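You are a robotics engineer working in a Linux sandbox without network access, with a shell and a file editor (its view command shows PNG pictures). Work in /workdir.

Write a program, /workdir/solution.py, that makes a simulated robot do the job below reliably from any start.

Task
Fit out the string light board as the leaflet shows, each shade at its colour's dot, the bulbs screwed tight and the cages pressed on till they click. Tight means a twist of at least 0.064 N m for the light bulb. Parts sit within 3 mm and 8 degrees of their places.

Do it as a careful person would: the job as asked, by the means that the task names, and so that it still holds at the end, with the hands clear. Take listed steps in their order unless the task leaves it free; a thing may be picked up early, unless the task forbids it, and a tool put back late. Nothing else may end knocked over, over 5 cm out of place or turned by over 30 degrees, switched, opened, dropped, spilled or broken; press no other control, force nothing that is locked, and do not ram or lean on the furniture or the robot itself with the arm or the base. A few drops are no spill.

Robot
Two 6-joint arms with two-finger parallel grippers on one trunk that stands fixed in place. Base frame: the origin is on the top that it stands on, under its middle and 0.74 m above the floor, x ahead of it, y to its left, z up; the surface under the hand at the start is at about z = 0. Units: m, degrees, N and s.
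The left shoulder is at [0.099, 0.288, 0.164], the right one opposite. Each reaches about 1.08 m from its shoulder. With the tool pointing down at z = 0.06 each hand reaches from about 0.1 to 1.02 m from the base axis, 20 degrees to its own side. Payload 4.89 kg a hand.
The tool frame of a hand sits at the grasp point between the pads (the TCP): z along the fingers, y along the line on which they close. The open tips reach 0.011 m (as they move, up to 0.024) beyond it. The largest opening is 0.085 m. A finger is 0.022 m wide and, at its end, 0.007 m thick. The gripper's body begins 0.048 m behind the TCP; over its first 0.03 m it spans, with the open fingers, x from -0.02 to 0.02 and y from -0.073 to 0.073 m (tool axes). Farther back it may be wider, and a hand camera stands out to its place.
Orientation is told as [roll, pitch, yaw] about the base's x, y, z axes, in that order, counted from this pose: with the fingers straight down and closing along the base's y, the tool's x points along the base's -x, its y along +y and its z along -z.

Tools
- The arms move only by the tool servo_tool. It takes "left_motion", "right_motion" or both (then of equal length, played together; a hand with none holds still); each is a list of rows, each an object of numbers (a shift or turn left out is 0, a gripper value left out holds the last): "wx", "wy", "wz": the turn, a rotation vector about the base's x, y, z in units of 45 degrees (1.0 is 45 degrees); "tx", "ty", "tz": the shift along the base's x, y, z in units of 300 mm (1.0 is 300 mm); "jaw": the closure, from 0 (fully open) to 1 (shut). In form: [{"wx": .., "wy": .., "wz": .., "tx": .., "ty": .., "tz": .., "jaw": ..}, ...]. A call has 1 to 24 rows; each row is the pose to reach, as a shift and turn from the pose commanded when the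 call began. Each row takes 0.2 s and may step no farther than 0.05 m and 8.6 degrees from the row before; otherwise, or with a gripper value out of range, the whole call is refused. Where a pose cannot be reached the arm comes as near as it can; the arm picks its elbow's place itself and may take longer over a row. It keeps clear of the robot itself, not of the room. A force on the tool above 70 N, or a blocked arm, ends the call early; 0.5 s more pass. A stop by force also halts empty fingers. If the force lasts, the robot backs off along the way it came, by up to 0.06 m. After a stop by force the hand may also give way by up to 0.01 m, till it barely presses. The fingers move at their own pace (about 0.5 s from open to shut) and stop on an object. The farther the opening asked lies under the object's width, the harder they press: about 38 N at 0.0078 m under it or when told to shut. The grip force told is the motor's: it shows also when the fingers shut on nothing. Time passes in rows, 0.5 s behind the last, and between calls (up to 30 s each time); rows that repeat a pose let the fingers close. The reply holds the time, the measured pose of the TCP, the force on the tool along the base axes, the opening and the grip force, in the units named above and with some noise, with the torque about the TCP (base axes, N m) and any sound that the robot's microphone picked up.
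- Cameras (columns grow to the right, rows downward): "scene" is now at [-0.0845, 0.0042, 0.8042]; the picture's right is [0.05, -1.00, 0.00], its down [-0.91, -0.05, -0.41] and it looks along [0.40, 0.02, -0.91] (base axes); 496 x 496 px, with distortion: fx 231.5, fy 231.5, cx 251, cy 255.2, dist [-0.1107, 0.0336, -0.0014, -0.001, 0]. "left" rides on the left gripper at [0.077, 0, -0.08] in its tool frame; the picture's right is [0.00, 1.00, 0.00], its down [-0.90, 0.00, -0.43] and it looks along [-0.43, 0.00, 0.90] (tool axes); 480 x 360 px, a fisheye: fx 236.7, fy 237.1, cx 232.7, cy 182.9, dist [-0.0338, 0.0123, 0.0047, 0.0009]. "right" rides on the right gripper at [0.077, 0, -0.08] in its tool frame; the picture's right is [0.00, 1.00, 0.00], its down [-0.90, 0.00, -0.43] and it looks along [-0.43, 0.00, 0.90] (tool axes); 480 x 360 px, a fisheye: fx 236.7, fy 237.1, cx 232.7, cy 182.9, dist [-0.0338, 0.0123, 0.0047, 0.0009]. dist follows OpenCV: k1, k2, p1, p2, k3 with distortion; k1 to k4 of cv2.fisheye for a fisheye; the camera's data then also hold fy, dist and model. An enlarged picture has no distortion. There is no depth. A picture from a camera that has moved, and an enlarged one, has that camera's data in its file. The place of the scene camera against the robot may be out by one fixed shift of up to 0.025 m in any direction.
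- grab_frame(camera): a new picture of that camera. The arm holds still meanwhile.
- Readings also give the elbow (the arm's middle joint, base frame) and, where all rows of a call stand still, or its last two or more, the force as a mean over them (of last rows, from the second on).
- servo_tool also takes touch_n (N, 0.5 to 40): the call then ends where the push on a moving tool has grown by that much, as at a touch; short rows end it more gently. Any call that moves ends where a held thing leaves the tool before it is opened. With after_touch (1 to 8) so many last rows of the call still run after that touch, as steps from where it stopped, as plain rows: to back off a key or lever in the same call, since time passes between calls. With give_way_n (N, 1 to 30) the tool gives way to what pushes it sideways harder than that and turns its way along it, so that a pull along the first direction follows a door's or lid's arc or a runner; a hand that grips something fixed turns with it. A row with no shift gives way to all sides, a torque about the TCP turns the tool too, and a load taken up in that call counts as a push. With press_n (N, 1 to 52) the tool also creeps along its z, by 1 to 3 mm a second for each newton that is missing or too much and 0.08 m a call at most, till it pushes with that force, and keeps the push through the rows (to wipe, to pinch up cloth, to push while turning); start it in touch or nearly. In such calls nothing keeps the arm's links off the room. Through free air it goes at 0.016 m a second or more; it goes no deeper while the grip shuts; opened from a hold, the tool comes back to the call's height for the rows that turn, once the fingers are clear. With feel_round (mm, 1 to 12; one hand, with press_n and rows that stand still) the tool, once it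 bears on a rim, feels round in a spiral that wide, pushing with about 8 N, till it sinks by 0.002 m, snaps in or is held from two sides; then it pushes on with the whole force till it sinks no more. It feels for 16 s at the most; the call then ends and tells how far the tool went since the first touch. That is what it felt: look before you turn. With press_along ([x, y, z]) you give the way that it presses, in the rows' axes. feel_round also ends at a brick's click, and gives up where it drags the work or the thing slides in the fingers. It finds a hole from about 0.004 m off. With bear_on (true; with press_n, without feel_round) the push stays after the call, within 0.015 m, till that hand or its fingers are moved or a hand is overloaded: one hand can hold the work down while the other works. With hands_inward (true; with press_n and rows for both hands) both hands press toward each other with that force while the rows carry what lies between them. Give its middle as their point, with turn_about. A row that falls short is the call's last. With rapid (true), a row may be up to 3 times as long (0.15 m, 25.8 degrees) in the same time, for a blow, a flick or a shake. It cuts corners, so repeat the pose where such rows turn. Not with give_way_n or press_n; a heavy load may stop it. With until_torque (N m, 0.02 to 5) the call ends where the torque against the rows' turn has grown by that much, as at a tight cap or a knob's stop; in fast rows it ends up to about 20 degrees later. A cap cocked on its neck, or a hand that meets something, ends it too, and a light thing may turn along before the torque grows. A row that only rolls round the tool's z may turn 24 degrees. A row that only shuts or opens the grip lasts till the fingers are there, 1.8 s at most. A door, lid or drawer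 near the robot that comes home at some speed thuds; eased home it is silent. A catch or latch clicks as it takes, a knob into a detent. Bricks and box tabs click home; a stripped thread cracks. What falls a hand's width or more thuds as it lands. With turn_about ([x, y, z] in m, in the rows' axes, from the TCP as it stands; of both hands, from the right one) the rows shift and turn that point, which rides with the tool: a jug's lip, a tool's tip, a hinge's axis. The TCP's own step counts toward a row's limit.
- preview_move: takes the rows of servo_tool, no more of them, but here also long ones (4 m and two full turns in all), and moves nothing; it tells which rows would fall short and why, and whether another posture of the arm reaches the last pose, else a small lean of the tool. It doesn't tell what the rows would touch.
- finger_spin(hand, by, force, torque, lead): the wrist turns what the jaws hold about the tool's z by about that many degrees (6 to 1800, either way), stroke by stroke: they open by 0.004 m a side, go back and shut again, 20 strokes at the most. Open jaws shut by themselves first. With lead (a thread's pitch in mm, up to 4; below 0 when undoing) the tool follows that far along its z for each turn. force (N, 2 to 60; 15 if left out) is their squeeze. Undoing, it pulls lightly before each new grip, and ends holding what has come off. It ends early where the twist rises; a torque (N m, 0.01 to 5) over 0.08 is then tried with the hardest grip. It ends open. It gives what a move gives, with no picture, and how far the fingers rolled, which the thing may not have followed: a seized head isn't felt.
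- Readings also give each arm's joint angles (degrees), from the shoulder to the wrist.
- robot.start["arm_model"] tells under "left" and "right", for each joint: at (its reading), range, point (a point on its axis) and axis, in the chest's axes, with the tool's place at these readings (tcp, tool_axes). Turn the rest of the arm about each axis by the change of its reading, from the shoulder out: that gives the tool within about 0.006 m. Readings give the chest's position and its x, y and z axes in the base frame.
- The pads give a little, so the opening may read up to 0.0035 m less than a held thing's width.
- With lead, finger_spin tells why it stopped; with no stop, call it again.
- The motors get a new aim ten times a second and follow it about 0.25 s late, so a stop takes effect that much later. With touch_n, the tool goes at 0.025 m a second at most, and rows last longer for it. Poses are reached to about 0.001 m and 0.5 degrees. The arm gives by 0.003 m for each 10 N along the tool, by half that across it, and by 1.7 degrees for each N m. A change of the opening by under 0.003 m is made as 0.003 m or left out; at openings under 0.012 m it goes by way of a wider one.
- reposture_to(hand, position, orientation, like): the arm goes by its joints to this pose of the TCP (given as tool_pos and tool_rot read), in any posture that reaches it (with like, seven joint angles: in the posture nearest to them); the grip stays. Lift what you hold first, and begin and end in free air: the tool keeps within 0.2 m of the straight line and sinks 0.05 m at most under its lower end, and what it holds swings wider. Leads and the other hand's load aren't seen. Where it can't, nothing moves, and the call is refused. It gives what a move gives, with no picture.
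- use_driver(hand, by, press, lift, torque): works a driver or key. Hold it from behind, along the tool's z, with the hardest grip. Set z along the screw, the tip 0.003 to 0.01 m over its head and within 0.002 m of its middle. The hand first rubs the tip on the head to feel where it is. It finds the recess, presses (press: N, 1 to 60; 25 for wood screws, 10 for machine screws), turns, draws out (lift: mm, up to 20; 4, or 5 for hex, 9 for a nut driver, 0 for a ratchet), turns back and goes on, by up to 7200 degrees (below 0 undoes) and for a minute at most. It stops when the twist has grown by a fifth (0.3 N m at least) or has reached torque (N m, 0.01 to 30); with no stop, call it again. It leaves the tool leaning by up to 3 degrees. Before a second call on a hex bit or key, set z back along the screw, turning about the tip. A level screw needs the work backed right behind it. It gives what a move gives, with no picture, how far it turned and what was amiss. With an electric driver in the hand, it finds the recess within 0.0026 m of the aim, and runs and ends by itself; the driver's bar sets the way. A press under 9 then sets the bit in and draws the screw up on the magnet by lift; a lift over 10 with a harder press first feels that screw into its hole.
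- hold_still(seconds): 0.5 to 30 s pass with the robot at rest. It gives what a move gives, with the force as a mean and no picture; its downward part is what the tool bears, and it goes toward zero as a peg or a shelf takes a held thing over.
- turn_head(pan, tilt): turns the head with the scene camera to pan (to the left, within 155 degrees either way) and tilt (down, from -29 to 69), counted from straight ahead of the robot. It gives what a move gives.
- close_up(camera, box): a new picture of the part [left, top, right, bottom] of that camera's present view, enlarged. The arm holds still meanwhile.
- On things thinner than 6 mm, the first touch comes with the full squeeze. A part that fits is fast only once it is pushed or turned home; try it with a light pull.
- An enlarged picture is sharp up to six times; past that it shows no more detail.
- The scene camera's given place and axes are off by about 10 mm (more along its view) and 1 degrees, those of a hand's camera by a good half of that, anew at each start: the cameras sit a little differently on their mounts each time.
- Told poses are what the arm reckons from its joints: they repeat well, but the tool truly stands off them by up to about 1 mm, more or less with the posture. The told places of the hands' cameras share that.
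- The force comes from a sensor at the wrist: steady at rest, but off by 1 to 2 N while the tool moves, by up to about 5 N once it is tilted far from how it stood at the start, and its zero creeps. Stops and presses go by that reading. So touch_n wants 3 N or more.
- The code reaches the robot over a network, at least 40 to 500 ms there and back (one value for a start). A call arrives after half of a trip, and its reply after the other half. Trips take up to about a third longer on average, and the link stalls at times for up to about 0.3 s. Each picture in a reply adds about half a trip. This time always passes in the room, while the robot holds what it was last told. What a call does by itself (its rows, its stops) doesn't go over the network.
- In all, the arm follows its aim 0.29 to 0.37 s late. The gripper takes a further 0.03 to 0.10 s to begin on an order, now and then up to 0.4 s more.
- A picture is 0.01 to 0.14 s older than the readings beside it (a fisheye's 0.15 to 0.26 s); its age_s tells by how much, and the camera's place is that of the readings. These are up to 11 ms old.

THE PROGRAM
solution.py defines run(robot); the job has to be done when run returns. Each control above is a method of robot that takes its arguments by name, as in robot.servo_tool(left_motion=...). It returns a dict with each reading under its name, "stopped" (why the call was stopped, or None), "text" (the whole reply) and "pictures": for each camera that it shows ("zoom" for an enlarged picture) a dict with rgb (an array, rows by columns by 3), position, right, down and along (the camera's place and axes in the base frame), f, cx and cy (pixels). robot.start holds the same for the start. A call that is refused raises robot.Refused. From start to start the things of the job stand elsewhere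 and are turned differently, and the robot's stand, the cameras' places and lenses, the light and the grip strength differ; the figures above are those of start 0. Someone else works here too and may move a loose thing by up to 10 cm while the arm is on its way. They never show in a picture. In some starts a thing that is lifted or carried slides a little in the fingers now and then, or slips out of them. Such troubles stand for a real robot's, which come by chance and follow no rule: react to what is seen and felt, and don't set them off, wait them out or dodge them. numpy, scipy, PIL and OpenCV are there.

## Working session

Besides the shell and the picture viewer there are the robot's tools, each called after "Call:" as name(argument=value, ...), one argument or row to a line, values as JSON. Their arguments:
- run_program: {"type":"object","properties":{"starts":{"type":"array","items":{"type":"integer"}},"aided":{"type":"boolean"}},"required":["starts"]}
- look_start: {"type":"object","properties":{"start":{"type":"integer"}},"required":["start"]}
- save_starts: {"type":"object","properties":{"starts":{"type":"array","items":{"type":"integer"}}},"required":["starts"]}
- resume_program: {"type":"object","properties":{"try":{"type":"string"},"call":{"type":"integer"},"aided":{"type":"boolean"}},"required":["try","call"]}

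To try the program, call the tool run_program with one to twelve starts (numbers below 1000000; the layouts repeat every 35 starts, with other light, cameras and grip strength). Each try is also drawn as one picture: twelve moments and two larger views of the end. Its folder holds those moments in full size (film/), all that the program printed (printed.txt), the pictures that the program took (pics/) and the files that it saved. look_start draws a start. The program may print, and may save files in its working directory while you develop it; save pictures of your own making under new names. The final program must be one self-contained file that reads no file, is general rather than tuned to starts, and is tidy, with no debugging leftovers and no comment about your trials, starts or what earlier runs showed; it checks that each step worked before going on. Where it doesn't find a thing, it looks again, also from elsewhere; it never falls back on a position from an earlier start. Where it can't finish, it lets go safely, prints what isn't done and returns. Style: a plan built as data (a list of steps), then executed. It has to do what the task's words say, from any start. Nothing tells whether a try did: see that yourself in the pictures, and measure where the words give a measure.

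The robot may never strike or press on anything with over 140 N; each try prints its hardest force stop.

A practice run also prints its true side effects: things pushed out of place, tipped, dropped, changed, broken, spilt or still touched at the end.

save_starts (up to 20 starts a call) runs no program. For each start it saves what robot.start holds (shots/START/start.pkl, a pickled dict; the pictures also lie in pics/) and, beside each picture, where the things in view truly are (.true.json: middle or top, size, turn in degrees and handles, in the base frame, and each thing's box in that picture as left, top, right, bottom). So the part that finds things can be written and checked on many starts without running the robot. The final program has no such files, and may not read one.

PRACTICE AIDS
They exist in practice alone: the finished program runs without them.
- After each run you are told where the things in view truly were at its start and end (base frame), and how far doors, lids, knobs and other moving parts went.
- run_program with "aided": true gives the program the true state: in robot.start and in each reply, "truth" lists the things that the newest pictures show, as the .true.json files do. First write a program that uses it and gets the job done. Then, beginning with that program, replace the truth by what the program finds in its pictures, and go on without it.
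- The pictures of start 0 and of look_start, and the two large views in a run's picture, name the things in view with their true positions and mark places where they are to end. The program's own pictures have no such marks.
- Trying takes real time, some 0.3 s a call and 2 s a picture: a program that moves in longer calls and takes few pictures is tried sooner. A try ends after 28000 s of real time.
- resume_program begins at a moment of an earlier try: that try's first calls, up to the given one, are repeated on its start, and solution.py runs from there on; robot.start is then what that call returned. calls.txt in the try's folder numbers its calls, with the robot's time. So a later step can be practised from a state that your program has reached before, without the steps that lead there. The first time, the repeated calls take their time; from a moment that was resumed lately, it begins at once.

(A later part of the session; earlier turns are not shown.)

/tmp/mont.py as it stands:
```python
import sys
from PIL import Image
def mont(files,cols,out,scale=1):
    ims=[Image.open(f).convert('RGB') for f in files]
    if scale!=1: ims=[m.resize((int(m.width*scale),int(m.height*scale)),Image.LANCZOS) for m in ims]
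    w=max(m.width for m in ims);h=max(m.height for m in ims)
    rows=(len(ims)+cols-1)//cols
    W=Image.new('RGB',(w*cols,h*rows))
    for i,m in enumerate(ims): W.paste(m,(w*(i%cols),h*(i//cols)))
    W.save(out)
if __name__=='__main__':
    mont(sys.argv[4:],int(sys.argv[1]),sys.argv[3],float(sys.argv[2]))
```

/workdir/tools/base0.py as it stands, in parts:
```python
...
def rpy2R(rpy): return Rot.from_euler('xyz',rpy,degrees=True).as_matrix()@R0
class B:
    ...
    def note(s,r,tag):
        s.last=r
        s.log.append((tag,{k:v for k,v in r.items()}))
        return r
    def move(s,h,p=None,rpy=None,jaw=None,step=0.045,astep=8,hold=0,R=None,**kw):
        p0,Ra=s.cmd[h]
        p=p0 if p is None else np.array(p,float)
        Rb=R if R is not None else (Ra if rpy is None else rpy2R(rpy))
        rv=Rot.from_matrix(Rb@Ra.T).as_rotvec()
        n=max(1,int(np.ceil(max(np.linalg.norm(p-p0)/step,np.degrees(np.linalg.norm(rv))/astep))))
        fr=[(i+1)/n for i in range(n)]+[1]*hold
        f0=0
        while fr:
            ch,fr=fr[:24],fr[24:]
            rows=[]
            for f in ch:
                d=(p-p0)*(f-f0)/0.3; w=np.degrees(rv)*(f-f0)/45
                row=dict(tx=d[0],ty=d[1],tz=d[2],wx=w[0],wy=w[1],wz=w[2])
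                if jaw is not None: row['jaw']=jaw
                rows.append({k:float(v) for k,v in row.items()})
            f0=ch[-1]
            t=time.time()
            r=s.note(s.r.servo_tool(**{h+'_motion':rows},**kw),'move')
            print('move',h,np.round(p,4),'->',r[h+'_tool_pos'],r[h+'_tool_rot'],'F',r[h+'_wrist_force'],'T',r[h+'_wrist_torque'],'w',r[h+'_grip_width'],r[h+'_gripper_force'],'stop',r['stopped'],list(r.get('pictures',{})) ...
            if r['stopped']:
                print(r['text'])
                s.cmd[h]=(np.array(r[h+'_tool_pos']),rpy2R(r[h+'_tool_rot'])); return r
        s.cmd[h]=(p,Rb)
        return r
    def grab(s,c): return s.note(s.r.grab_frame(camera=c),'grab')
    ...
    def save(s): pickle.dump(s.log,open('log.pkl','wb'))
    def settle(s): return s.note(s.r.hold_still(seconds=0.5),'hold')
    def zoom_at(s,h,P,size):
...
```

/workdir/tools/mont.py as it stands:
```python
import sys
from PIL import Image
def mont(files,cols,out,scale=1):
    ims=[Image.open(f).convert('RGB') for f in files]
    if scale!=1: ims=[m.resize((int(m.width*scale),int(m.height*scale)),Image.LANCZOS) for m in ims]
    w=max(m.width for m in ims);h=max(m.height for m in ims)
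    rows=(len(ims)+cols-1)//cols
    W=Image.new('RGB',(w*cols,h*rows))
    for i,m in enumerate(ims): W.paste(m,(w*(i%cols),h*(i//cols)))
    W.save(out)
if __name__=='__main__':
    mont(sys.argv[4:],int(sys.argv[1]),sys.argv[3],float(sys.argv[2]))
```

View /tmp/m.png

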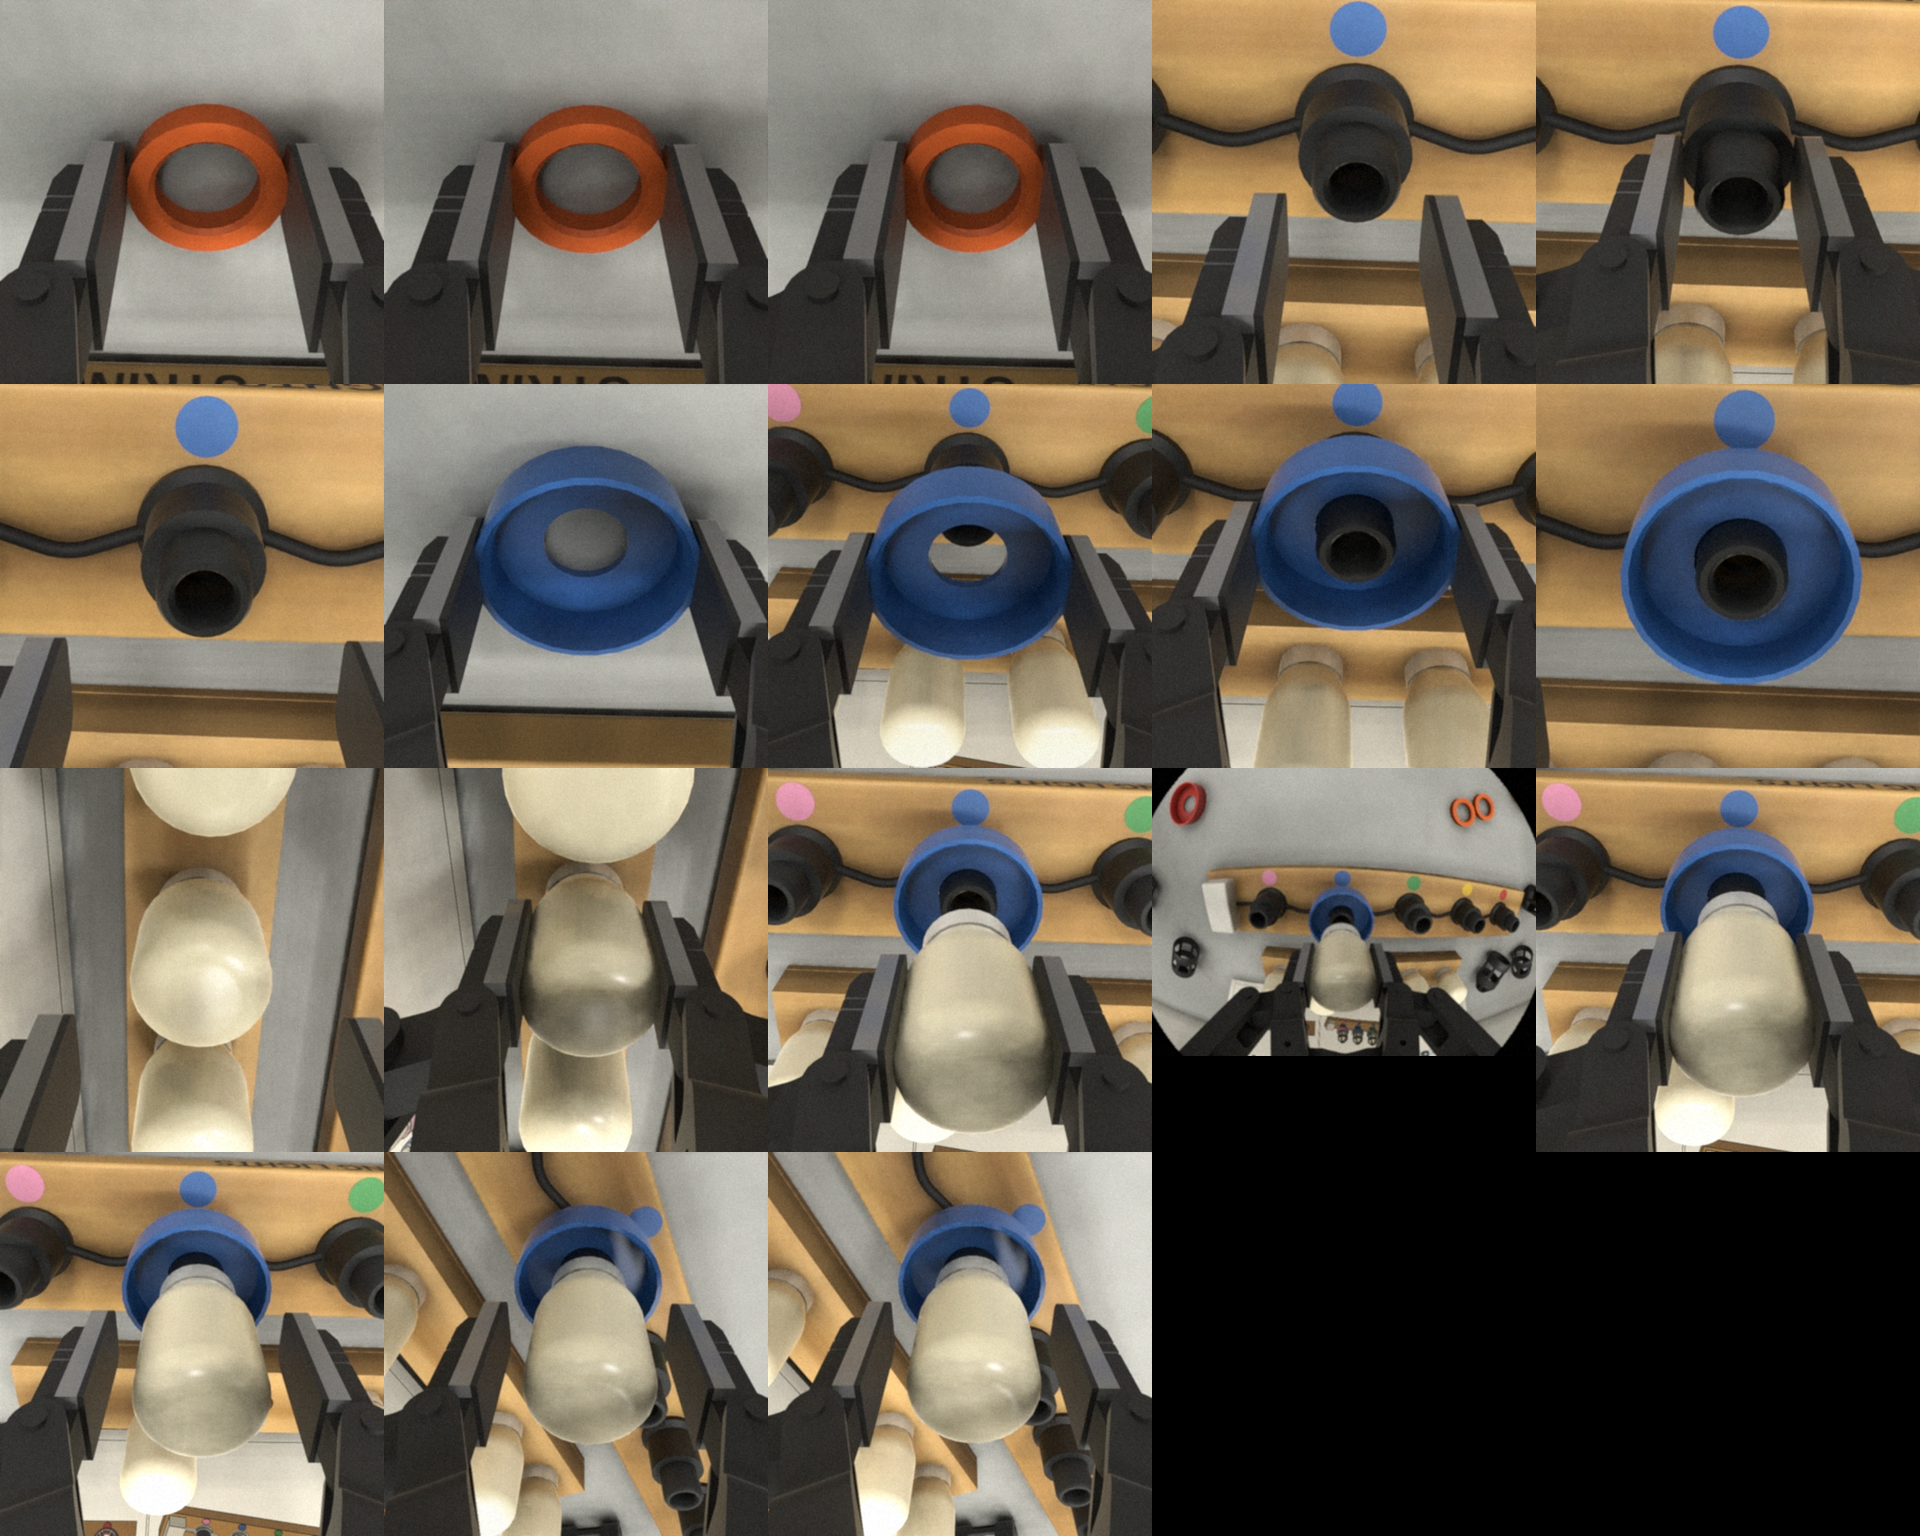

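```bash
cd /workdir; sed -i "s/                print(r\['text'\])/                pass/; s/'stop',r\['stopped'\],list(r.get('pictures',{}))/(r['stopped'] or '')[:70],[l for l in r['text'].split('\\\\n') if ':' not in l or l.split(':')[0] not in KNOWN and not l.startswith(('left','right','stop'))]/" tools/base0.py; sed -i "2i KNOWN=('t','chest position','chest axes','head pan, tilt')" tools/base0.py; cat tools/base0.py > solution.py; cat >> solution.py <<'E'
import sys
def run(robot):
    sys.stdout=open('log.txt','w')
    try: (go if robot.start['left_tool_pos'][0]==0.529 else look)(robot)
    finally: sys.stdout.flush()
def look(robot):
    b=B(robot)
    b.move('left',[0.55,0.17,0.36]); b.move('right',[0.55,-0.25,0.36]); b.move('right',[0.45,-0.5,0.36])
    h='left'
    def shot(p,rpy,at=None,size=0.1):
        b.move(h,p,rpy); b.settle()
        if at is None: b.grab(h)
        else: b.zoom_at(h,at,size)
    shot([0.45,0.1,0.3],[0,0,0]); shot([0.45,0.4,0.3],[0,0,0]); shot([0.45,0.55,0.3],[0,0,0])
    shot([0.42,0.35,0.2],[0,0,-90]);shot([0.5,0.3,0.2],[30,0,-90]); shot([0.5,0.3,0.2],[0,-30,-90])
    shot([0.469,0.101,0.14],[0,0,-60],[0.469,0.101,0.019],0.11)
    shot([0.469,0.101,0.1],[0,0,-20],[0.469,0.101,0.019],0.11)
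    shot([0.343,0.301,0.13],[0,0,0],[0.343,0.301,0.025],0.11)
    shot([0.343,0.301,0.13],[0,0,-90],[0.343,0.301,0.025],0.11)
    shot([0.365,0.235,0.13],[0,0,-90],[0.365,0.235,0.04],0.11)
    shot([0.3,0.1,0.2],[0,0,-90]); shot([0.25,0.05,0.2],[0,0,-150]); shot([0.25,0.05,0.25],[0,-30,-170]);shot([0.2,0.1,0.3],[0,-30,-130])
    shot([0.3,0.1,0.3],[0,0,-90]); shot([0.45,0.3,0.36],[0,0,0]); b.move(h,[0.45,0.5,0.36])
    h='right'
    shot([0.45,-0.3,0.3],[0,0,0]); shot([0.45,-0.55,0.3],[0,0,0]); shot([0.4,-0.4,0.3],[0,0,150]); shot([0.35,-0.2,0.3],[0,0,90])
    b.save()
def go(robot):
    b=B(robot); h='right'
    def T(*n): print('   TRUTH',[(t['name'],t['centre'],t['tilt'],t['yaw']) for t in b.last['truth'] if t['name'] in n and t['centre'][2]>0.045])
    def txt(r): print('   TXT',[l for l in r['text'].split('\n') if not any(l.startswith(k) for k in('left','right_j','right_e','chest','head','right joints'))])
    a=np.radians(-91.24); u=np.array([np.cos(a),np.sin(a),0]); n=np.array([-u[1],u[0],0])
    S=np.array([0.338-0.0298,0.057+0.0139,0])+0.078*u+0.030*n
    Z=np.array([0,0,1.])
    b.move('left',[0.529,0.418,0.36]); b.move('left',[0.4,0.6,0.4])
    b.move(h,[0.4,-0.1,0.3]); 
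    for P,j,k in (([0.233,0.1015,0],0.6,0),([0.199,0.1735,0],0.64,1),([0.14,-0.0035,0],0.7,2)):
        P=np.array(P); Q=S-0.078*k*u
        b.move(h,P+0.1*Z,[0,0,0] if k<2 else [0,0,90],jaw=0.4); b.move(h,P+0.0245*Z,step=0.015)
        b.move(h,jaw=j,hold=3); 
        b.move(h,P+0.1*Z,step=0.015); b.move(h,Q+0.1*Z,[0,0,0],step=0.02); b.settle(); b.zoom_at(h,Q+0.07*Z,0.09)
        b.move(h,Q+0.06*Z,touch_n=4,step=0.005); b.settle(); b.zoom_at(h,Q+0.05*Z,0.09); T('sealing ring')
        b.move(h,jaw=0.45,hold=3); b.move(h,Q+0.11*Z); b.settle(); b.zoom_at(h,Q+0.05*Z,0.09); T('sealing ring')
    P=np.array([0.218,-0.0535,0])
    b.move(h,P+0.11*Z,jaw=0.1); b.move(h,P+0.023*Z,step=0.015); b.move(h,jaw=0.38,hold=3)
    b.move(h,P+0.11*Z); b.move(h,S+0.1*Z)
    b.move(h,S+0.065*Z,touch_n=5,step=0.005)
    b.move(h,jaw=0.2,hold=3); b.move(h,S+0.13*Z); b.settle(); b.zoom_at(h,S+0.06*Z,0.09); T('blue shade')
    P=np.array([0.4365,0.0325,0])
    b.move(h,S+0.15*Z,jaw=0.35); b.move(h,P+0.15*Z,[0,0,0]); b.move(h,P+0.12*Z,[0,0,90])
    b.move(h,P+0.066*Z,step=0.015); b.move(h,jaw=0.61,hold=3)
    b.move(h,P+0.16*Z,step=0.02); b.move(h,S+0.16*Z,[0,0,90]); b.move(h,S+0.13*Z,[0,0,150]); 
    b.move(h,S+0.095*Z,touch_n=5,step=0.005); b.settle(); b.zoom_at(h,S+0.08*Z,0.11); T('light bulb')
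    def roll(deg,per,lead=0,**kw):
        n=int(np.ceil(abs(deg)/per))
        rows=[dict(wz=-deg*(i+1)/n/45,tz=-lead*deg/360*(i+1)/n/0.3) for i in range(n)]
        r=b.note(robot.servo_tool(right_motion=rows,**kw),'roll'); txt(r)
        b.cmd[h]=(np.array(r[h+'_tool_pos']),rpy2R(r[h+'_tool_rot']))
    for i in range(3):
        roll(300,24,0.003,until_torque=0.08); b.move(h,jaw=0.42,hold=1); b.zoom_at(h,S+0.08*Z,0.11); T('light bulb')
        roll(-300,24); b.move(h,jaw=0.61,hold=2)
    roll(120,6,0.003,until_torque=0.06)
    for i in range(40):
        roll(4,2,0.003); 
        if abs(b.last['right_wrist_torque'][2])>0.12: break
    b.zoom_at(h,S+0.08*Z,0.11); T('light bulb')
    b.move(h,jaw=0.42,hold=1); b.move(h,S+0.19*Z); b.move(h,S+0.19*Z,[0,0,0])
    P=np.array([0.315,0.3345,0])
    b.move(h,P+0.19*Z,jaw=0.15); b.move(h,P+0.13*Z); b.settle(); b.zoom_at(h,P+0.04*Z,0.11)
    b.move(h,P+0.056*Z,step=0.015); b.move(h,jaw=0.47,hold=3); b.zoom_at(h,P+0.04*Z,0.11)
    b.move(h,P+0.19*Z,step=0.025); b.move(h,S+0.19*Z,step=0.03); b.settle(); b.zoom_at(h,S+0.15*Z,0.13)
    b.move(h,S+0.135*Z,step=0.01);b.settle(); b.zoom_at(h,S+0.1*Z,0.13)
    b.move(h,S+0.10*Z,touch_n=5,step=0.005); b.settle(); b.zoom_at(h,S+0.09*Z,0.13); T('bulb cage')
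    for i in range(12):
        b.move(h,b.cmd[h][0]-0.001*Z); 
        if b.last['right_wrist_force'][2]>40: break
    b.move(h,jaw=0.2,hold=2); b.move(h,S+0.19*Z); b.settle(); b.zoom_at(h,S+0.09*Z,0.13); T('bulb cage')
    b.save()
E
```

```text
(no output)
```

Call:
run_program(
  starts=[0,2],
  aided=true,
)

```text
start 0: the program ran to its end; ended at 197 s after 138 calls; force stops 0; side effects: none; picture: runs/008_start0/film.png
truly, at the start (base frame, m): light board middle [0.338, 0.057, 0.031], turned -91.0 degrees; sealing ring middle [0.199, 0.174, 0.004], turned -112.0 degrees; red shade middle [0.198, -0.208, 0.009], turned -7.0 degrees; sealing ring middle [0.103, 0.125, 0.004], turned 17.0 degrees; yellow shade middle [0.142, 0.256, 0.009], turned 106.0 degrees; sealing ring middle [0.233, 0.102, 0.004], turned -74.0 degrees; green shade middle [0.203, 0.369, 0.009], turned 36.0 degrees; sealing ring middle [0.103, 0.061, 0.004], turned -142.0 degrees; blue shade middle [0.218, -0.053, 0.009], turned 46.0 degrees; sealing ring middle [0.14, -0.003, 0.004], turned -78.0 degrees; pink shade middle [0.292, 0.47, 0.009], turned -51.0 degrees; light bulb middle [0.441, 0.149, 0.044], turned -92.0 degrees; bulb cage middle [0.315, 0.335, 0.038], turned -90.0 degrees; light bulb middle [0.439, 0.091, 0.044], turned -92.0 degrees; bulb cage middle [0.457, 0.383, 0.025], turned 37.0 degrees; light bulb middle [0.437, 0.033, 0.044], turned -92.0 degrees
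truly, at the end (base frame, m): light board middle [0.339, 0.055, 0.031], turned -92.0 degrees; sealing ring middle [0.199, 0.174, 0.004], turned -113.0 degrees; red shade middle [0.198, -0.208, 0.009], turned -7.0 degrees; sealing ring middle [0.103, 0.125, 0.004], turned 17.0 degrees; yellow shade middle [0.142, 0.256, 0.009], turned 106.0 degrees; sealing ring middle [0.337, -0.009, 0.049], turned -72.0 degrees; green shade middle [0.203, 0.369, 0.009], turned 36.0 degrees; sealing ring middle [0.103, 0.061, 0.004], turned -142.0 degrees; blue shade middle [0.336, -0.009, 0.062], turned 45.0 degrees; sealing ring middle [0.341, 0.144, 0.058], turned -162.0 degrees; pink shade middle [0.292, 0.47, 0.009], turned -51.0 degrees; light bulb middle [0.441, 0.149, 0.044], turned -92.0 degrees; bulb cage middle [0.315, 0.335, 0.038], turned -90.0 degrees; light bulb middle [0.439, 0.091, 0.044], turned -92.0 degrees; bulb cage middle [0.457, 0.383, 0.025], turned 37.0 degrees; light bulb middle [0.337, -0.009, 0.08], turned -33.0 degrees

start 2: the program ran to its end; ended at 96 s after 67 calls; force stops 0; side effects: none; picture: runs/008_start2/film.png
truly, at the start (base frame, m): light board middle [0.37, -0.07, 0.031], turned -90.0 degrees; sealing ring middle [0.103, -0.017, 0.004], turned -71.0 degrees; red shade middle [0.23, -0.425, 0.009], turned 158.0 degrees; sealing ring middle [0.194, -0.031, 0.004], turned -128.0 degrees; yellow shade middle [0.207, 0.159, 0.009], turned 95.0 degrees; sealing ring middle [0.27, -0.033, 0.004], turned 141.0 degrees; green shade middle [0.254, 0.236, 0.009], turned -87.0 degrees; sealing ring middle [0.274, -0.13, 0.004], turned 16.0 degrees; blue shade middle [0.24, -0.275, 0.009], turned -110.0 degrees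; sealing ring middle [0.182, -0.118, 0.004], turned -82.0 degrees; pink shade middle [0.128, 0.266, 0.009], turned -111.0 degrees; light bulb middle [0.469, 0.101, 0.019], turned 158.0 degrees; bulb cage middle [0.365, 0.235, 0.038], turned -90.0 degrees; light bulb middle [0.468, -0.029, 0.044], turned -89.0 degrees; bulb cage middle [0.343, 0.301, 0.025], turned 176.0 degrees; light bulb middle [0.469, -0.087, 0.044], turned -89.0 degrees
truly, at the end (base frame, m): light board middle [0.37, -0.07, 0.031], turned -90.0 degrees; sealing ring middle [0.103, -0.017, 0.004], turned -71.0 degrees; red shade middle [0.23, -0.425, 0.009], turned 158.0 degrees; sealing ring middle [0.194, -0.031, 0.004], turned -128.0 degrees; yellow shade middle [0.207, 0.159, 0.009], turned 95.0 degrees; sealing ring middle [0.27, -0.033, 0.004], turned 141.0 degrees; green shade middle [0.254, 0.236, 0.009], turned -87.0 degrees; sealing ring middle [0.274, -0.13, 0.004], turned 16.0 degrees; blue shade middle [0.24, -0.275, 0.009], turned -110.0 degrees; sealing ring middle [0.182, -0.118, 0.004], turned -82.0 degrees; pink shade middle [0.128, 0.266, 0.009], turned -111.0 degrees; light bulb middle [0.469, 0.101, 0.019], turned 158.0 degrees; bulb cage middle [0.365, 0.235, 0.038], turned -90.0 degrees; light bulb middle [0.468, -0.029, 0.044], turned -89.0 degrees; bulb cage middle [0.343, 0.301, 0.025], turned 176.0 degrees; light bulb middle [0.469, -0.087, 0.044], turned -89.0 degrees
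```

```bash
cd /workdir; d=$(ls -d runs/*_start0|tail -1); cat $d/log.txt | cut -c1-420 | grep -v '^zoom' | sed 's/right_//g; s/move right//; s/stopped in row//; s/the force on the tool changed by as//'| cut -c1-330;  python3 tools/mont.py 5 0.8 /tmp/m.png $(ls $d/pics/*png | tail -n +4); d=$(ls -d runs/*_start2|tail -1); python3 tools/mont.py 4 1 /tmp/m2.png $(ls $d/pics/*png | tail -n +4)
```

```text
move left [0.529 0.418 0.36 ] -> [0.5288, 0.4179, 0.3594] [0.1, 0.0, -0.1] F [-0.1, -0.1, -0.3] T [0.01, -0.02, 0.0] w 0.0851 0.0  [] t 1.3
move left [0.4 0.6 0.4] -> [0.3998, 0.5999, 0.4] [-0.1, 0.0, -0.1] F [-0.3, -0.5, 0.2] T [0.09, -0.06, 0.02] w 0.0851 0.2  [] t 3.2
 [ 0.4 -0.1  0.3] -> [0.3996, -0.0998, 0.2999] [0.0, -0.2, -0.1] F [-0.5, -0.3, 0.3] T [0.07, -0.07, -0.02] w 0.0851 0.0  [] t 4.9
 [0.233  0.1015 0.1   ] -> [0.2325, 0.1016, 0.1001] [-0.2, -0.2, -0.1] F [-0.4, 0.0, 1.1] T [0.0, -0.05, 0.01] w 0.0511 0.0  [] t 7.2
 [0.233  0.1015 0.0245] -> [0.2327, 0.1017, 0.0248] [0.0, -0.1, 0.0] F [-0.1, 0.3, 0.7] T [-0.04, -0.03, 0.03] w 0.0511 0.2  [] t 9.1
 [0.233  0.1015 0.0245] -> [0.2326, 0.1016, 0.0246] [0.1, -0.1, 0.0] F [-0.6, 0.1, 0.7] T [0.0, -0.09, 0.01] w 0.0343 0.7  [] t 10.8
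 [0.233  0.1015 0.1   ] -> [0.233, 0.1018, 0.1001] [0.1, -0.1, -0.1] F [-0.7, -0.3, 0.5] T [0.07, -0.11, -0.01] w 0.0343 0.9  [] t 12.8
 [ 0.3365 -0.0077  0.1   ] -> [0.3371, -0.0074, 0.0998] [0.2, 0.0, 0.0] F [-0.6, 0.7, 0.8] T [-0.11, -0.09, 0.0] w 0.0343 0.8  [] t 15.1
 [ 0.3365 -0.0077  0.06  ] -> [0.3367, -0.0071, 0.0604] [0.1, -0.1, 0.0] F [0.1, -0.2, 0.6] T [0.02, 0.0, 0.0] w 0.0339 0.1  [] t 18.9
   TRUTH [('sealing ring', [0.337, -0.007, 0.049], 0, -71.0)]
 [ 0.3365 -0.0077  0.06  ] -> [0.3368, -0.0071, 0.0604] [0.1, -0.1, 0.0] F [-0.1, -0.2, 0.6] T [0.02, -0.01, 0.0] w 0.0473 0.1  [] t 22.0
 [ 0.3365 -0.0077  0.11  ] -> [0.3367, -0.0076, 0.1105] [0.1, -0.1, 0.0] F [-0.2, 0.6, -0.3] T [-0.07, -0.02, -0.02] w 0.0473 0.0  [] t 23.1
   TRUTH [('sealing ring', [0.337, -0.007, 0.049], 0, -71.0)]
 [0.199  0.1735 0.1   ] -> [0.1988, 0.1737, 0.0999] [-0.1, -0.2, 0.0] F [-0.3, -0.5, 0.8] T [0.08, -0.03, 0.0] w 0.0511 0.0  [] t 26.4
 [0.199  0.1735 0.0245] -> [0.199, 0.1739, 0.0243] [0.0, -0.1, -0.1] F [0.1, 0.9, 0.6] T [-0.14, 0.02, 0.01] w 0.0511 0.1  [] t 28.3
 [0.199  0.1735 0.0245] -> [0.199, 0.1738, 0.0246] [0.0, -0.1, 0.0] F [-0.1, 0.5, 0.4] T [-0.07, -0.02, 0.0] w 0.0311 1.4  [] t 30.6
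 [0.199  0.1735 0.1   ] -> [0.1992, 0.174, 0.0999] [0.0, -0.1, 0.0] F [-1.0, 0.2, 0.1] T [-0.01, -0.16, -0.02] w 0.0308 0.0  [] t 32.5
 [0.3382 0.0703 0.1   ] -> [0.3385, 0.0705, 0.0999] [0.1, 0.0, 0.0] F [-0.5, 0.3, 0.6] T [-0.04, -0.09, -0.01] w 0.0308 0.0  [] t 35.0
 [0.3382 0.0703 0.06  ] -> [0.3385, 0.0706, 0.0677] [-0.1, -0.1, 0.0] F [-0.2, -0.7, 1.3] T [-0.03, -0.07, 0.02] w 0.0308 0.3  9 (right hand):  muc [] t 38.8
   TRUTH [('sealing ring', [0.337, -0.007, 0.049], 0, -71.0)]
 [0.3385 0.0706 0.0677] -> [0.3384, 0.0707, 0.0678] [0.0, -0.1, 0.0] F [-0.3, 0.4, 0.7] T [-0.03, -0.03, 0.01] w 0.0469 0.1  [] t 41.9
 [0.3382 0.0703 0.11  ] -> [0.3376, 0.0699, 0.1101] [0.0, -0.1, 0.0] F [-0.4, 0.1, 0.7] T [-0.01, -0.04, -0.04] w 0.0469 0.1  [] t 42.8
   TRUTH [('sealing ring', [0.337, -0.007, 0.049], 0, -71.0)]
 [ 0.14   -0.0035  0.1   ] -> [0.1394, -0.0034, 0.1002] [0.2, 0.1, 90.2] F [-0.2, 0.3, 0.3] T [-0.02, -0.01, -0.02] w 0.0508 0.0  [] t 47.2
 [ 0.14   -0.0035  0.0245] -> [0.1397, -0.0036, 0.0245] [0.3, 0.2, 90.0] F [-0.3, 0.2, 1.2] T [-0.01, -0.04, -0.01] w 0.0508 0.1  [] t 49.1
 [ 0.14   -0.0035  0.0245] -> [0.1396, -0.0036, 0.0246] [0.3, 0.2, 90.0] F [-0.4, 0.0, 1.4] T [0.01, -0.05, 0.0] w 0.0262 2.0  [] t 50.9
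 [ 0.14   -0.0035  0.1   ] -> [0.1396, -0.0034, 0.1005] [0.3, 0.1, 90.0] F [0.0, 0.3, -0.4] T [-0.03, 0.01, 0.0] w 0.0262 1.9  [] t 52.8
 [0.3399 0.1482 0.1   ] -> [0.3401, 0.1482, 0.1002] [-0.1, 0.2, 0.0] F [0.3, 0.8, 0.8] T [-0.11, 0.03, -0.01] w 0.0262 1.4  [] t 56.1
 [0.3399 0.1482 0.06  ] -> [0.3398, 0.1478, 0.0841] [0.0, 0.1, 0.0] F [0.1, -0.4, 0.1] T [0.06, 0.03, 0.0] w 0.0234 1.7  6 (right hand):  muc [] t 59.2
   TRUTH [('sealing ring', [0.337, -0.007, 0.049], 0, -71.0), ('sealing ring', [0.34, 0.148, 0.064], 4, -158.0)]
 [0.3398 0.1478 0.0841] -> [0.3399, 0.1477, 0.084] [0.1, 0.1, 0.0] F [-1.0, 0.1, 0.3] T [-0.01, -0.13, 0.04] w 0.0469 0.1  [] t 62.2
 [0.3399 0.1482 0.11  ] -> [0.3399, 0.149, 0.11] [0.2, 0.1, 0.0] F [-0.1, 1.1, 0.1] T [-0.18, 0.0, -0.03] w 0.0469 0.0  [] t 63.1
   TRUTH [('sealing ring', [0.337, -0.007, 0.049], 0, -71.0), ('sealing ring', [0.339, 0.147, 0.058], 29, -162.0)]
 [ 0.218  -0.0535  0.11  ] -> [0.2173, -0.0533, 0.1098] [0.4, 0.0, 0.0] F [-0.2, 0.3, 0.7] T [-0.04, -0.01, 0.0] w 0.0766 0.0  [] t 66.4
 [ 0.218  -0.0535  0.023 ] -> [0.218, -0.053, 0.0226] [0.1, 0.2, 0.0] F [0.4, 0.5, 0.3] T [-0.06, 0.08, 0.0] w 0.0766 0.0  [] t 68.3
 [ 0.218  -0.0535  0.023 ] -> [0.2181, -0.053, 0.0237] [0.2, 0.1, 0.0] F [0.3, 0.5, 0.4] T [-0.07, 0.08, -0.01] w 0.056 18.9  [] t 70.2
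 [ 0.218  -0.0535  0.11  ] -> [0.218, -0.0533, 0.1099] [0.2, 0.1, 0.0] F [0.0, 0.5, 0.7] T [-0.06, 0.01, -0.02] w 0.056 18.5  [] t 71.4
 [ 0.3365 -0.0077  0.1   ] -> [0.3366, -0.0076, 0.1] [0.1, 0.2, 0.0] F [-0.4, 0.1, 0.4] T [0.0, -0.07, 0.0] w 0.056 18.9  [] t 72.7
 [ 0.3365 -0.0077  0.065 ] -> [0.3365, -0.0072, 0.0763] [0.2, 0.1, 0.0] F [-0.3, 0.5, 1.6] T [-0.04, -0.01, 0.01] w 0.056 18.9  8 (right hand):  muc [] t 74.9
 [ 0.3365 -0.0072  0.0763] -> [0.3365, -0.0072, 0.0762] [0.2, 0.1, 0.0] F [-0.3, 0.0, 1.0] T [0.04, -0.02, 0.0] w 0.0683 0.1  [] t 76.6
 [ 0.3365 -0.0077  0.13  ] -> [0.3359, -0.0079, 0.1303] [0.2, 0.1, 0.0] F [-0.1, 0.3, 0.8] T [-0.02, 0.01, -0.01] w 0.0683 0.1  [] t 77.7
   TRUTH [('blue shade', [0.336, -0.007, 0.062], 0, 46.0)]
 [ 0.3365 -0.0077  0.15  ] -> [0.3361, -0.008, 0.1501] [0.2, 0.1, 0.0] F [0.2, 0.3, 0.2] T [-0.02, 0.05, -0.01] w 0.0556 0.0  [] t 80.6
 [0.4365 0.0325 0.15  ] -> [0.4366, 0.0325, 0.1501] [-0.1, 0.1, 0.0] F [-0.3, -0.2, 0.8] T [0.04, -0.04, 0.01] w 0.0556 0.1  [] t 82.1
 [0.4365 0.0325 0.12  ] -> [0.4367, 0.0324, 0.1204] [0.1, 0.1, 90.0] F [-0.5, 0.0, 1.1] T [0.02, -0.05, 0.01] w 0.0556 0.1  [] t 85.2
 [0.4365 0.0325 0.066 ] -> [0.4363, 0.0325, 0.0661] [0.1, 0.1, 89.9] F [-0.1, 0.6, 0.6] T [-0.09, 0.0, 0.0] w 0.0556 0.0  [] t 86.8
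 [0.4365 0.0325 0.066 ] -> [0.4364, 0.0325, 0.066] [0.0, 0.1, 89.9] F [-0.1, 0.7, 0.7] T [-0.09, -0.02, 0.01] w 0.0367 18.0  [] t 88.7
 [0.4365 0.0325 0.16  ] -> [0.4362, 0.0321, 0.1602] [0.1, 0.1, 89.9] F [0.1, -0.3, 0.0] T [0.05, 0.02, -0.01] w 0.0367 18.1  [] t 90.4
 [ 0.3365 -0.0077  0.16  ] -> [0.3365, -0.0081, 0.1597] [0.0, 0.1, 89.9] F [-0.8, 0.6, 0.6] T [-0.08, -0.08, -0.01] w 0.0367 17.9  [] t 91.7
 [ 0.3365 -0.0077  0.13  ] -> [0.3367, -0.0079, 0.1297] [0.0, 0.2, 150.0] F [-0.6, 0.8, 0.6] T [-0.09, -0.08, 0.01] w 0.0367 18.2  [] t 94.1
 [ 0.3365 -0.0077  0.095 ] -> [0.3366, -0.0076, 0.1104] [0.0, 0.2, 149.8] F [-0.1, 0.4, 1.5] T [-0.03, -0.05, -0.01] w 0.0367 18.3  7 (right hand):  muc [] t 96.0
   TRUTH [('light bulb', [0.337, -0.008, 0.089], 0, -32.0)]
   TXT ['t: 101.1', 'tool_pos: [0.3369, -0.0079, 0.1081]', 'tool_rot: [-0.2, 0.1, -135.1]', 'wrist_force: [-0.7, 3.4, 0.0]', 'wrist_torque: [-0.06, -0.23, -0.01]', 'grip_width: 0.0367', 'gripper_force: 17.6', 'right hand out of reach, approached as far as the arm can: row 13 (row 13: joint 6 at its end (1 is at the shoulder); sh
 [ 0.3369 -0.0079  0.1081] -> [0.337, -0.0088, 0.1085] [-0.2, 0.1, -135.1] F [0.3, 0.5, 0.9] T [-0.06, 0.05, -0.01] w 0.0497 0.1  [] t 102.4
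   TRUTH [('light bulb', [0.336, -0.008, 0.086], 0, 43.0)]
   TXT ['t: 105.9', 'tool_pos: [0.3369, -0.0087, 0.1081]', 'tool_rot: [-0.3, -0.1, 165.1]', 'wrist_force: [0.1, 0.0, 1.2]', 'wrist_torque: [-0.03, 0.03, -0.01]', 'grip_width: 0.0497', 'gripper_force: 0.1']
 [ 0.3369 -0.0087  0.1081] -> [0.337, -0.0085, 0.1085] [-0.3, -0.2, 165.0] F [-2.3, 0.3, 1.6] T [-0.06, 0.11, -0.02] w 0.0367 17.7  [] t 107.6
   TXT ['t: 111.3', 'tool_pos: [0.3367, -0.0084, 0.106]', 'tool_rot: [-0.4, 0.2, -135.1]', 'wrist_force: [-0.5, 3.6, 0.7]', 'wrist_torque: [-0.07, -0.03, 0.03]', 'grip_width: 0.0367', 'gripper_force: 17.7']
 [ 0.3367 -0.0084  0.106 ] -> [0.3371, -0.0088, 0.1059] [-0.4, 0.2, -135.2] F [0.1, 0.3, 1.0] T [-0.04, 0.03, 0.02] w 0.0497 0.0  [] t 112.7
   TRUTH [('light bulb', [0.336, -0.009, 0.084], 0, 103.0)]
   TXT ['t: 116.2', 'tool_pos: [0.337, -0.0089, 0.1055]', 'tool_rot: [-0.5, -0.2, 164.9]', 'wrist_force: [-0.4, 0.3, 1.0]', 'wrist_torque: [-0.06, -0.02, 0.02]', 'grip_width: 0.0497', 'gripper_force: 0.1']
 [ 0.337  -0.0089  0.1055] -> [0.3371, -0.0089, 0.1056] [-0.4, -0.1, 164.8] F [0.1, -0.2, 1.3] T [-0.02, 0.0, -0.01] w 0.0367 18.0  [] t 117.9
   TXT ['t: 121.6', 'tool_pos: [0.3376, -0.009, 0.1035]', 'tool_rot: [-0.2, 0.2, -135.3]', 'wrist_force: [2.6, 0.6, 0.7]', 'wrist_torque: [-0.07, -0.06, 0.06]', 'grip_width: 0.0367', 'gripper_force: 17.6']
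 [ 0.3376 -0.009   0.1035] -> [0.3375, -0.009, 0.1035] [-0.2, 0.2, -135.3] F [-0.2, 0.5, 0.9] T [-0.07, 0.0, 0.02] w 0.0497 0.0  [] t 122.9
   TRUTH [('light bulb', [0.337, -0.009, 0.082], 0, 162.0)]
   TXT ['t: 126.4', 'tool_pos: [0.3375, -0.0088, 0.1031]', 'tool_rot: [-0.5, 0.1, 165.2]', 'wrist_force: [-0.1, 0.6, 0.8]', 'wrist_torque: [-0.07, 0.0, -0.01]', 'grip_width: 0.0497', 'gripper_force: 0.1']
 [ 0.3375 -0.0088  0.1031] -> [0.3371, -0.0095, 0.1032] [-0.3, 0.2, 165.0] F [-0.2, 0.3, 1.2] T [-0.07, -0.01, 0.0] w 0.0367 18.3  [] t 128.1
   TXT ['t: 133.3', 'tool_pos: [0.3371, -0.0092, 0.1022]', 'tool_rot: [-0.3, 0.2, 45.0]', 'wrist_force: [-0.4, 0.7, 1.4]', 'wrist_torque: [-0.04, -0.02, 0.0]', 'grip_width: 0.0367', 'gripper_force: 17.4']
   TXT ['t: 134.4', 'tool_pos: [0.3371, -0.0092, 0.1021]', 'tool_rot: [-0.3, 0.2, 40.7]', 'wrist_force: [0.0, 1.0, 0.8]', 'wrist_torque: [-0.1, 0.01, 0.02]', 'grip_width: 0.0367', 'gripper_force: 18.2']
   TXT ['t: 135.5', 'tool_pos: [0.3371, -0.0092, 0.1021]', 'tool_rot: [-0.3, 0.2, 37.0]', 'wrist_force: [0.4, 1.0, 0.6]', 'wrist_torque: [-0.11, 0.06, 0.03]', 'grip_width: 0.0367', 'gripper_force: 18.2']
   TXT ['t: 136.6', 'tool_pos: [0.3371, -0.0092, 0.1021]', 'tool_rot: [-0.3, 0.2, 32.8]', 'wrist_force: [0.2, 0.6, 1.1]', 'wrist_torque: [-0.07, 0.05, 0.01]', 'grip_width: 0.0367', 'gripper_force: 18.0']
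   TXT ['t: 137.7', 'tool_pos: [0.3371, -0.0092, 0.1021]', 'tool_rot: [-0.3, 0.2, 28.8]', 'wrist_force: [0.2, 0.8, 1.0]', 'wrist_torque: [-0.1, 0.05, 0.02]', 'grip_width: 0.0367', 'gripper_force: 18.2']
   TXT ['t: 138.9', 'tool_pos: [0.3371, -0.0092, 0.102]', 'tool_rot: [-0.3, 0.2, 24.8]', 'wrist_force: [0.1, 0.8, 0.6]', 'wrist_torque: [-0.1, 0.04, 0.02]', 'grip_width: 0.0367', 'gripper_force: 18.5']
   TXT ['t: 140.0', 'tool_pos: [0.3371, -0.0092, 0.102]', 'tool_rot: [-0.3, 0.2, 21.0]', 'wrist_force: [-0.1, 0.4, 0.6]', 'wrist_torque: [-0.05, 0.0, 0.0]', 'grip_width: 0.0367', 'gripper_force: 18.6']
   TXT ['t: 141.1', 'tool_pos: [0.3371, -0.0092, 0.102]', 'tool_rot: [-0.3, 0.2, 16.9]', 'wrist_force: [0.6, 0.4, 0.6]', 'wrist_torque: [-0.05, 0.1, 0.02]', 'grip_width: 0.0367', 'gripper_force: 17.6']
   TXT ['t: 142.2', 'tool_pos: [0.3371, -0.0092, 0.1019]', 'tool_rot: [-0.3, 0.2, 12.8]', 'wrist_force: [0.4, 0.2, 1.5]', 'wrist_torque: [-0.02, 0.06, 0.03]', 'grip_width: 0.0367', 'gripper_force: 18.6']
   TXT ['t: 143.3', 'tool_pos: [0.3371, -0.0091, 0.1019]', 'tool_rot: [-0.3, 0.2, 9.1]', 'wrist_force: [-0.4, 0.6, 0.4]', 'wrist_torque: [-0.07, -0.04, 0.0]', 'grip_width: 0.0367', 'gripper_force: 18.2']
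   TXT ['t: 144.4', 'tool_pos: [0.3371, -0.0091, 0.1019]', 'tool_rot: [-0.3, 0.2, 5.0]', 'wrist_force: [0.1, 0.5, 0.4]', 'wrist_torque: [-0.07, 0.01, 0.02]', 'grip_width: 0.0367', 'gripper_force: 18.3']
   TXT ['t: 145.6', 'tool_pos: [0.3371, -0.0091, 0.1018]', 'tool_rot: [-0.3, 0.2, 0.8]', 'wrist_force: [0.5, 1.1, 0.8]', 'wrist_torque: [-0.13, 0.08, 0.01]', 'grip_width: 0.0367', 'gripper_force: 18.7']
   TXT ['t: 146.7', 'tool_pos: [0.3371, -0.0091, 0.1018]', 'tool_rot: [-0.3, 0.2, -3.1]', 'wrist_force: [0.5, 0.0, 0.6]', 'wrist_torque: [0.0, 0.06, 0.01]', 'grip_width: 0.0367', 'gripper_force: 17.9']
   TXT ['t: 147.9', 'tool_pos: [0.3371, -0.0091, 0.1018]', 'tool_rot: [-0.3, 0.2, -7.2]', 'wrist_force: [0.2, 0.7, 1.2]', 'wrist_torque: [-0.1, 0.03, 0.05]', 'grip_width: 0.0367', 'gripper_force: 18.3']
   TXT ['t: 149.8', 'tool_pos: [0.3371, -0.0091, 0.1017]', 'tool_rot: [-0.3, 0.2, -11.1]', 'wrist_force: [0.6, 0.4, 0.5]', 'wrist_torque: [-0.02, 0.07, 0.06]', 'grip_width: 0.0367', 'gripper_force: 18.4']
   TXT ['t: 150.9', 'tool_pos: [0.3369, -0.0091, 0.1017]', 'tool_rot: [-0.3, 0.2, -15.2]', 'wrist_force: [-0.3, 0.1, 0.9]', 'wrist_torque: [-0.01, -0.02, 0.08]', 'grip_width: 0.0367', 'gripper_force: 18.0']
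   TXT ['t: 152.0', 'tool_pos: [0.3372, -0.0091, 0.1017]', 'tool_rot: [-0.3, 0.3, -19.2]', 'wrist_force: [-1.9, -0.3, 0.9]', 'wrist_torque: [0.03, 0.01, 0.08]', 'grip_width: 0.0367', 'gripper_force: 18.1']
   TXT ['t: 153.1', 'tool_pos: [0.3371, -0.0091, 0.1017]', 'tool_rot: [-0.3, 0.3, -23.2]', 'wrist_force: [0.2, 0.0, 0.4]', 'wrist_torque: [0.02, 0.1, 0.12]', 'grip_width: 0.0367', 'gripper_force: 18.0']
   TXT ['t: 154.3', 'tool_pos: [0.3376, -0.0092, 0.1017]', 'tool_rot: [-0.4, 0.3, -27.0]', 'wrist_force: [-1.7, -0.6, 0.2]', 'wrist_torque: [-0.03, 0.02, 0.1]', 'grip_width: 0.0367', 'gripper_force: 18.3']
   TXT ['t: 155.4', 'tool_pos: [0.337, -0.0093, 0.1014]', 'tool_rot: [-0.3, 0.2, -30.3]', 'wrist_force: [-0.7, 0.7, 1.3]', 'wrist_torque: [-0.1, 0.06, 0.37]', 'grip_width: 0.0367', 'gripper_force: 18.5']
   TRUTH [('light bulb', [0.337, -0.009, 0.08], 0, -33.0)]
 [ 0.337  -0.0093  0.1014] -> [0.3372, -0.0092, 0.1017] [-0.3, 0.2, -31.4] F [0.5, 0.8, 1.1] T [-0.11, 0.08, -0.01] w 0.0497 0.1  [] t 157.7
 [ 0.3365 -0.0077  0.19  ] -> [0.3368, -0.0073, 0.1912] [-0.2, 0.1, -31.4] F [0.1, -0.1, 0.5] T [0.02, 0.03, -0.01] w 0.0497 0.1  [] t 159.0
 [ 0.3365 -0.0077  0.19  ] -> [0.3367, -0.0077, 0.1905] [-0.1, -0.2, -0.7] F [0.9, 0.0, 1.0] T [0.01, 0.14, -0.02] w 0.0497 0.2  [] t 160.5
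 [0.315  0.3345 0.19  ] -> [0.3148, 0.335, 0.1905] [-0.4, -0.3, -0.8] F [-0.1, 0.5, 0.5] T [-0.06, 0.02, 0.01] w 0.0724 0.1  [] t 162.8
 [0.315  0.3345 0.13  ] -> [0.315, 0.3347, 0.1616] [-0.2, -0.2, -0.8] F [0.7, 0.2, 0.8] T [-0.03, 0.11, -0.01] w 0.0724 0.0  [] t 164.0
 [0.315  0.3345 0.056 ] -> [0.315, 0.3347, 0.1617] [-0.1, -0.3, -0.8] F [0.5, 0.4, 0.5] T [-0.06, 0.08, -0.02] w 0.0724 0.2  [] t 166.2
 [0.315  0.3345 0.056 ] -> [0.315, 0.3347, 0.1617] [-0.1, -0.3, -0.8] F [0.6, 0.5, 0.9] T [-0.07, 0.09, -0.02] w 0.0455 0.0  [] t 167.9
 [0.315  0.3345 0.19  ] -> [0.3145, 0.3343, 0.2959] [-0.1, -0.3, -0.8] F [0.2, 0.3, 0.5] T [-0.04, 0.02, -0.04] w 0.0455 0.0  [] t 170.0
 [ 0.3365 -0.0077  0.19  ] -> [0.3365, -0.0076, 0.2958] [0.0, -0.2, -0.8] F [-0.2, 0.2, 0.6] T [-0.04, 0.01, -0.01] w 0.0455 0.0  [] t 173.1
 [ 0.3365 -0.0077  0.135 ] -> [0.3366, -0.0073, 0.2409] [-0.2, -0.2, -0.8] F [0.8, 0.8, 0.7] T [-0.12, 0.13, 0.01] w 0.0455 0.0  [] t 176.3
 [ 0.3365 -0.0077  0.1   ] -> [0.3367, -0.007, 0.2059] [-0.2, -0.2, -0.8] F [-0.2, 0.8, 0.7] T [-0.11, 0.0, -0.01] w 0.0455 0.1  [] t 180.0
   TRUTH []
 [ 0.3365 -0.0077  0.099 ] -> [0.3368, -0.007, 0.2049] [-0.2, -0.2, -0.8] F [0.3, 0.8, 0.6] T [-0.11, 0.06, -0.01] w 0.0455 0.1  [] t 182.2
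 [ 0.3365 -0.0077  0.098 ] -> [0.3366, -0.0072, 0.2041] [-0.2, -0.2, -0.8] F [0.3, 0.4, 0.5] T [-0.06, 0.06, -0.01] w 0.0455 0.1  [] t 183.1
 [ 0.3365 -0.0077  0.097 ] -> [0.3369, -0.0071, 0.2028] [-0.1, -0.2, -0.8] F [0.0, 0.1, 0.3] T [-0.01, 0.02, 0.0] w 0.0455 0.1  [] t 184.1
 [ 0.3365 -0.0077  0.096 ] -> [0.3368, -0.007, 0.2017] [-0.1, -0.3, -0.8] F [0.2, 0.7, 1.4] T [-0.1, 0.04, 0.0] w 0.0455 0.0  [] t 185.0
 [ 0.3365 -0.0077  0.095 ] -> [0.3367, -0.0071, 0.2006] [-0.1, -0.3, -0.8] F [0.4, 0.2, 1.3] T [-0.03, 0.06, -0.01] w 0.0455 0.1  [] t 185.9
 [ 0.3365 -0.0077  0.094 ] -> [0.3368, -0.0069, 0.1998] [-0.1, -0.3, -0.8] F [0.2, 0.6, 1.4] T [-0.09, 0.03, -0.02] w 0.0455 0.1  [] t 186.8
 [ 0.3365 -0.0077  0.093 ] -> [0.3368, -0.0069, 0.1993] [-0.1, -0.3, -0.8] F [0.3, 0.9, 1.2] T [-0.13, 0.04, -0.01] w 0.0455 0.1  [] t 187.8
 [ 0.3365 -0.0077  0.092 ] -> [0.3366, -0.0074, 0.1985] [-0.1, -0.3, -0.8] F [-0.2, 0.7, 1.3] T [-0.1, -0.04, -0.01] w 0.0455 0.1  [] t 188.7
 [ 0.3365 -0.0077  0.091 ] -> [0.3367, -0.0071, 0.1976] [-0.1, -0.3, -0.8] F [-0.2, 0.7, 1.6] T [-0.07, -0.02, -0.02] w 0.0455 0.1  [] t 189.6
 [ 0.3365 -0.0077  0.09  ] -> [0.3366, -0.0071, 0.1965] [-0.1, -0.3, -0.8] F [0.1, 0.6, 1.6] T [-0.05, 0.02, 0.0] w 0.0455 0.0  [] t 190.5
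 [ 0.3365 -0.0077  0.089 ] -> [0.3367, -0.0073, 0.1955] [-0.1, -0.2, -0.8] F [0.0, 0.9, 1.3] T [-0.12, 0.01, 0.01] w 0.0455 0.0  [] t 191.4
 [ 0.3365 -0.0077  0.088 ] -> [0.3369, -0.0069, 0.1944] [-0.2, -0.2, -0.8] F [0.0, 0.6, 0.9] T [-0.08, 0.03, 0.0] w 0.0455 0.1  [] t 192.3
 [ 0.3365 -0.0077  0.088 ] -> [0.3369, -0.0069, 0.1943] [-0.1, -0.2, -0.8] F [0.1, 0.5, 0.9] T [-0.07, 0.06, 0.0] w 0.0683 0.0  [] t 193.9
 [ 0.3365 -0.0077  0.19  ] -> [0.3366, -0.0074, 0.2965] [-0.1, -0.3, -0.8] F [0.4, 0.6, 0.4] T [-0.08, 0.1, -0.02] w 0.0683 0.1  [] t 195.2
   TRUTH []
```

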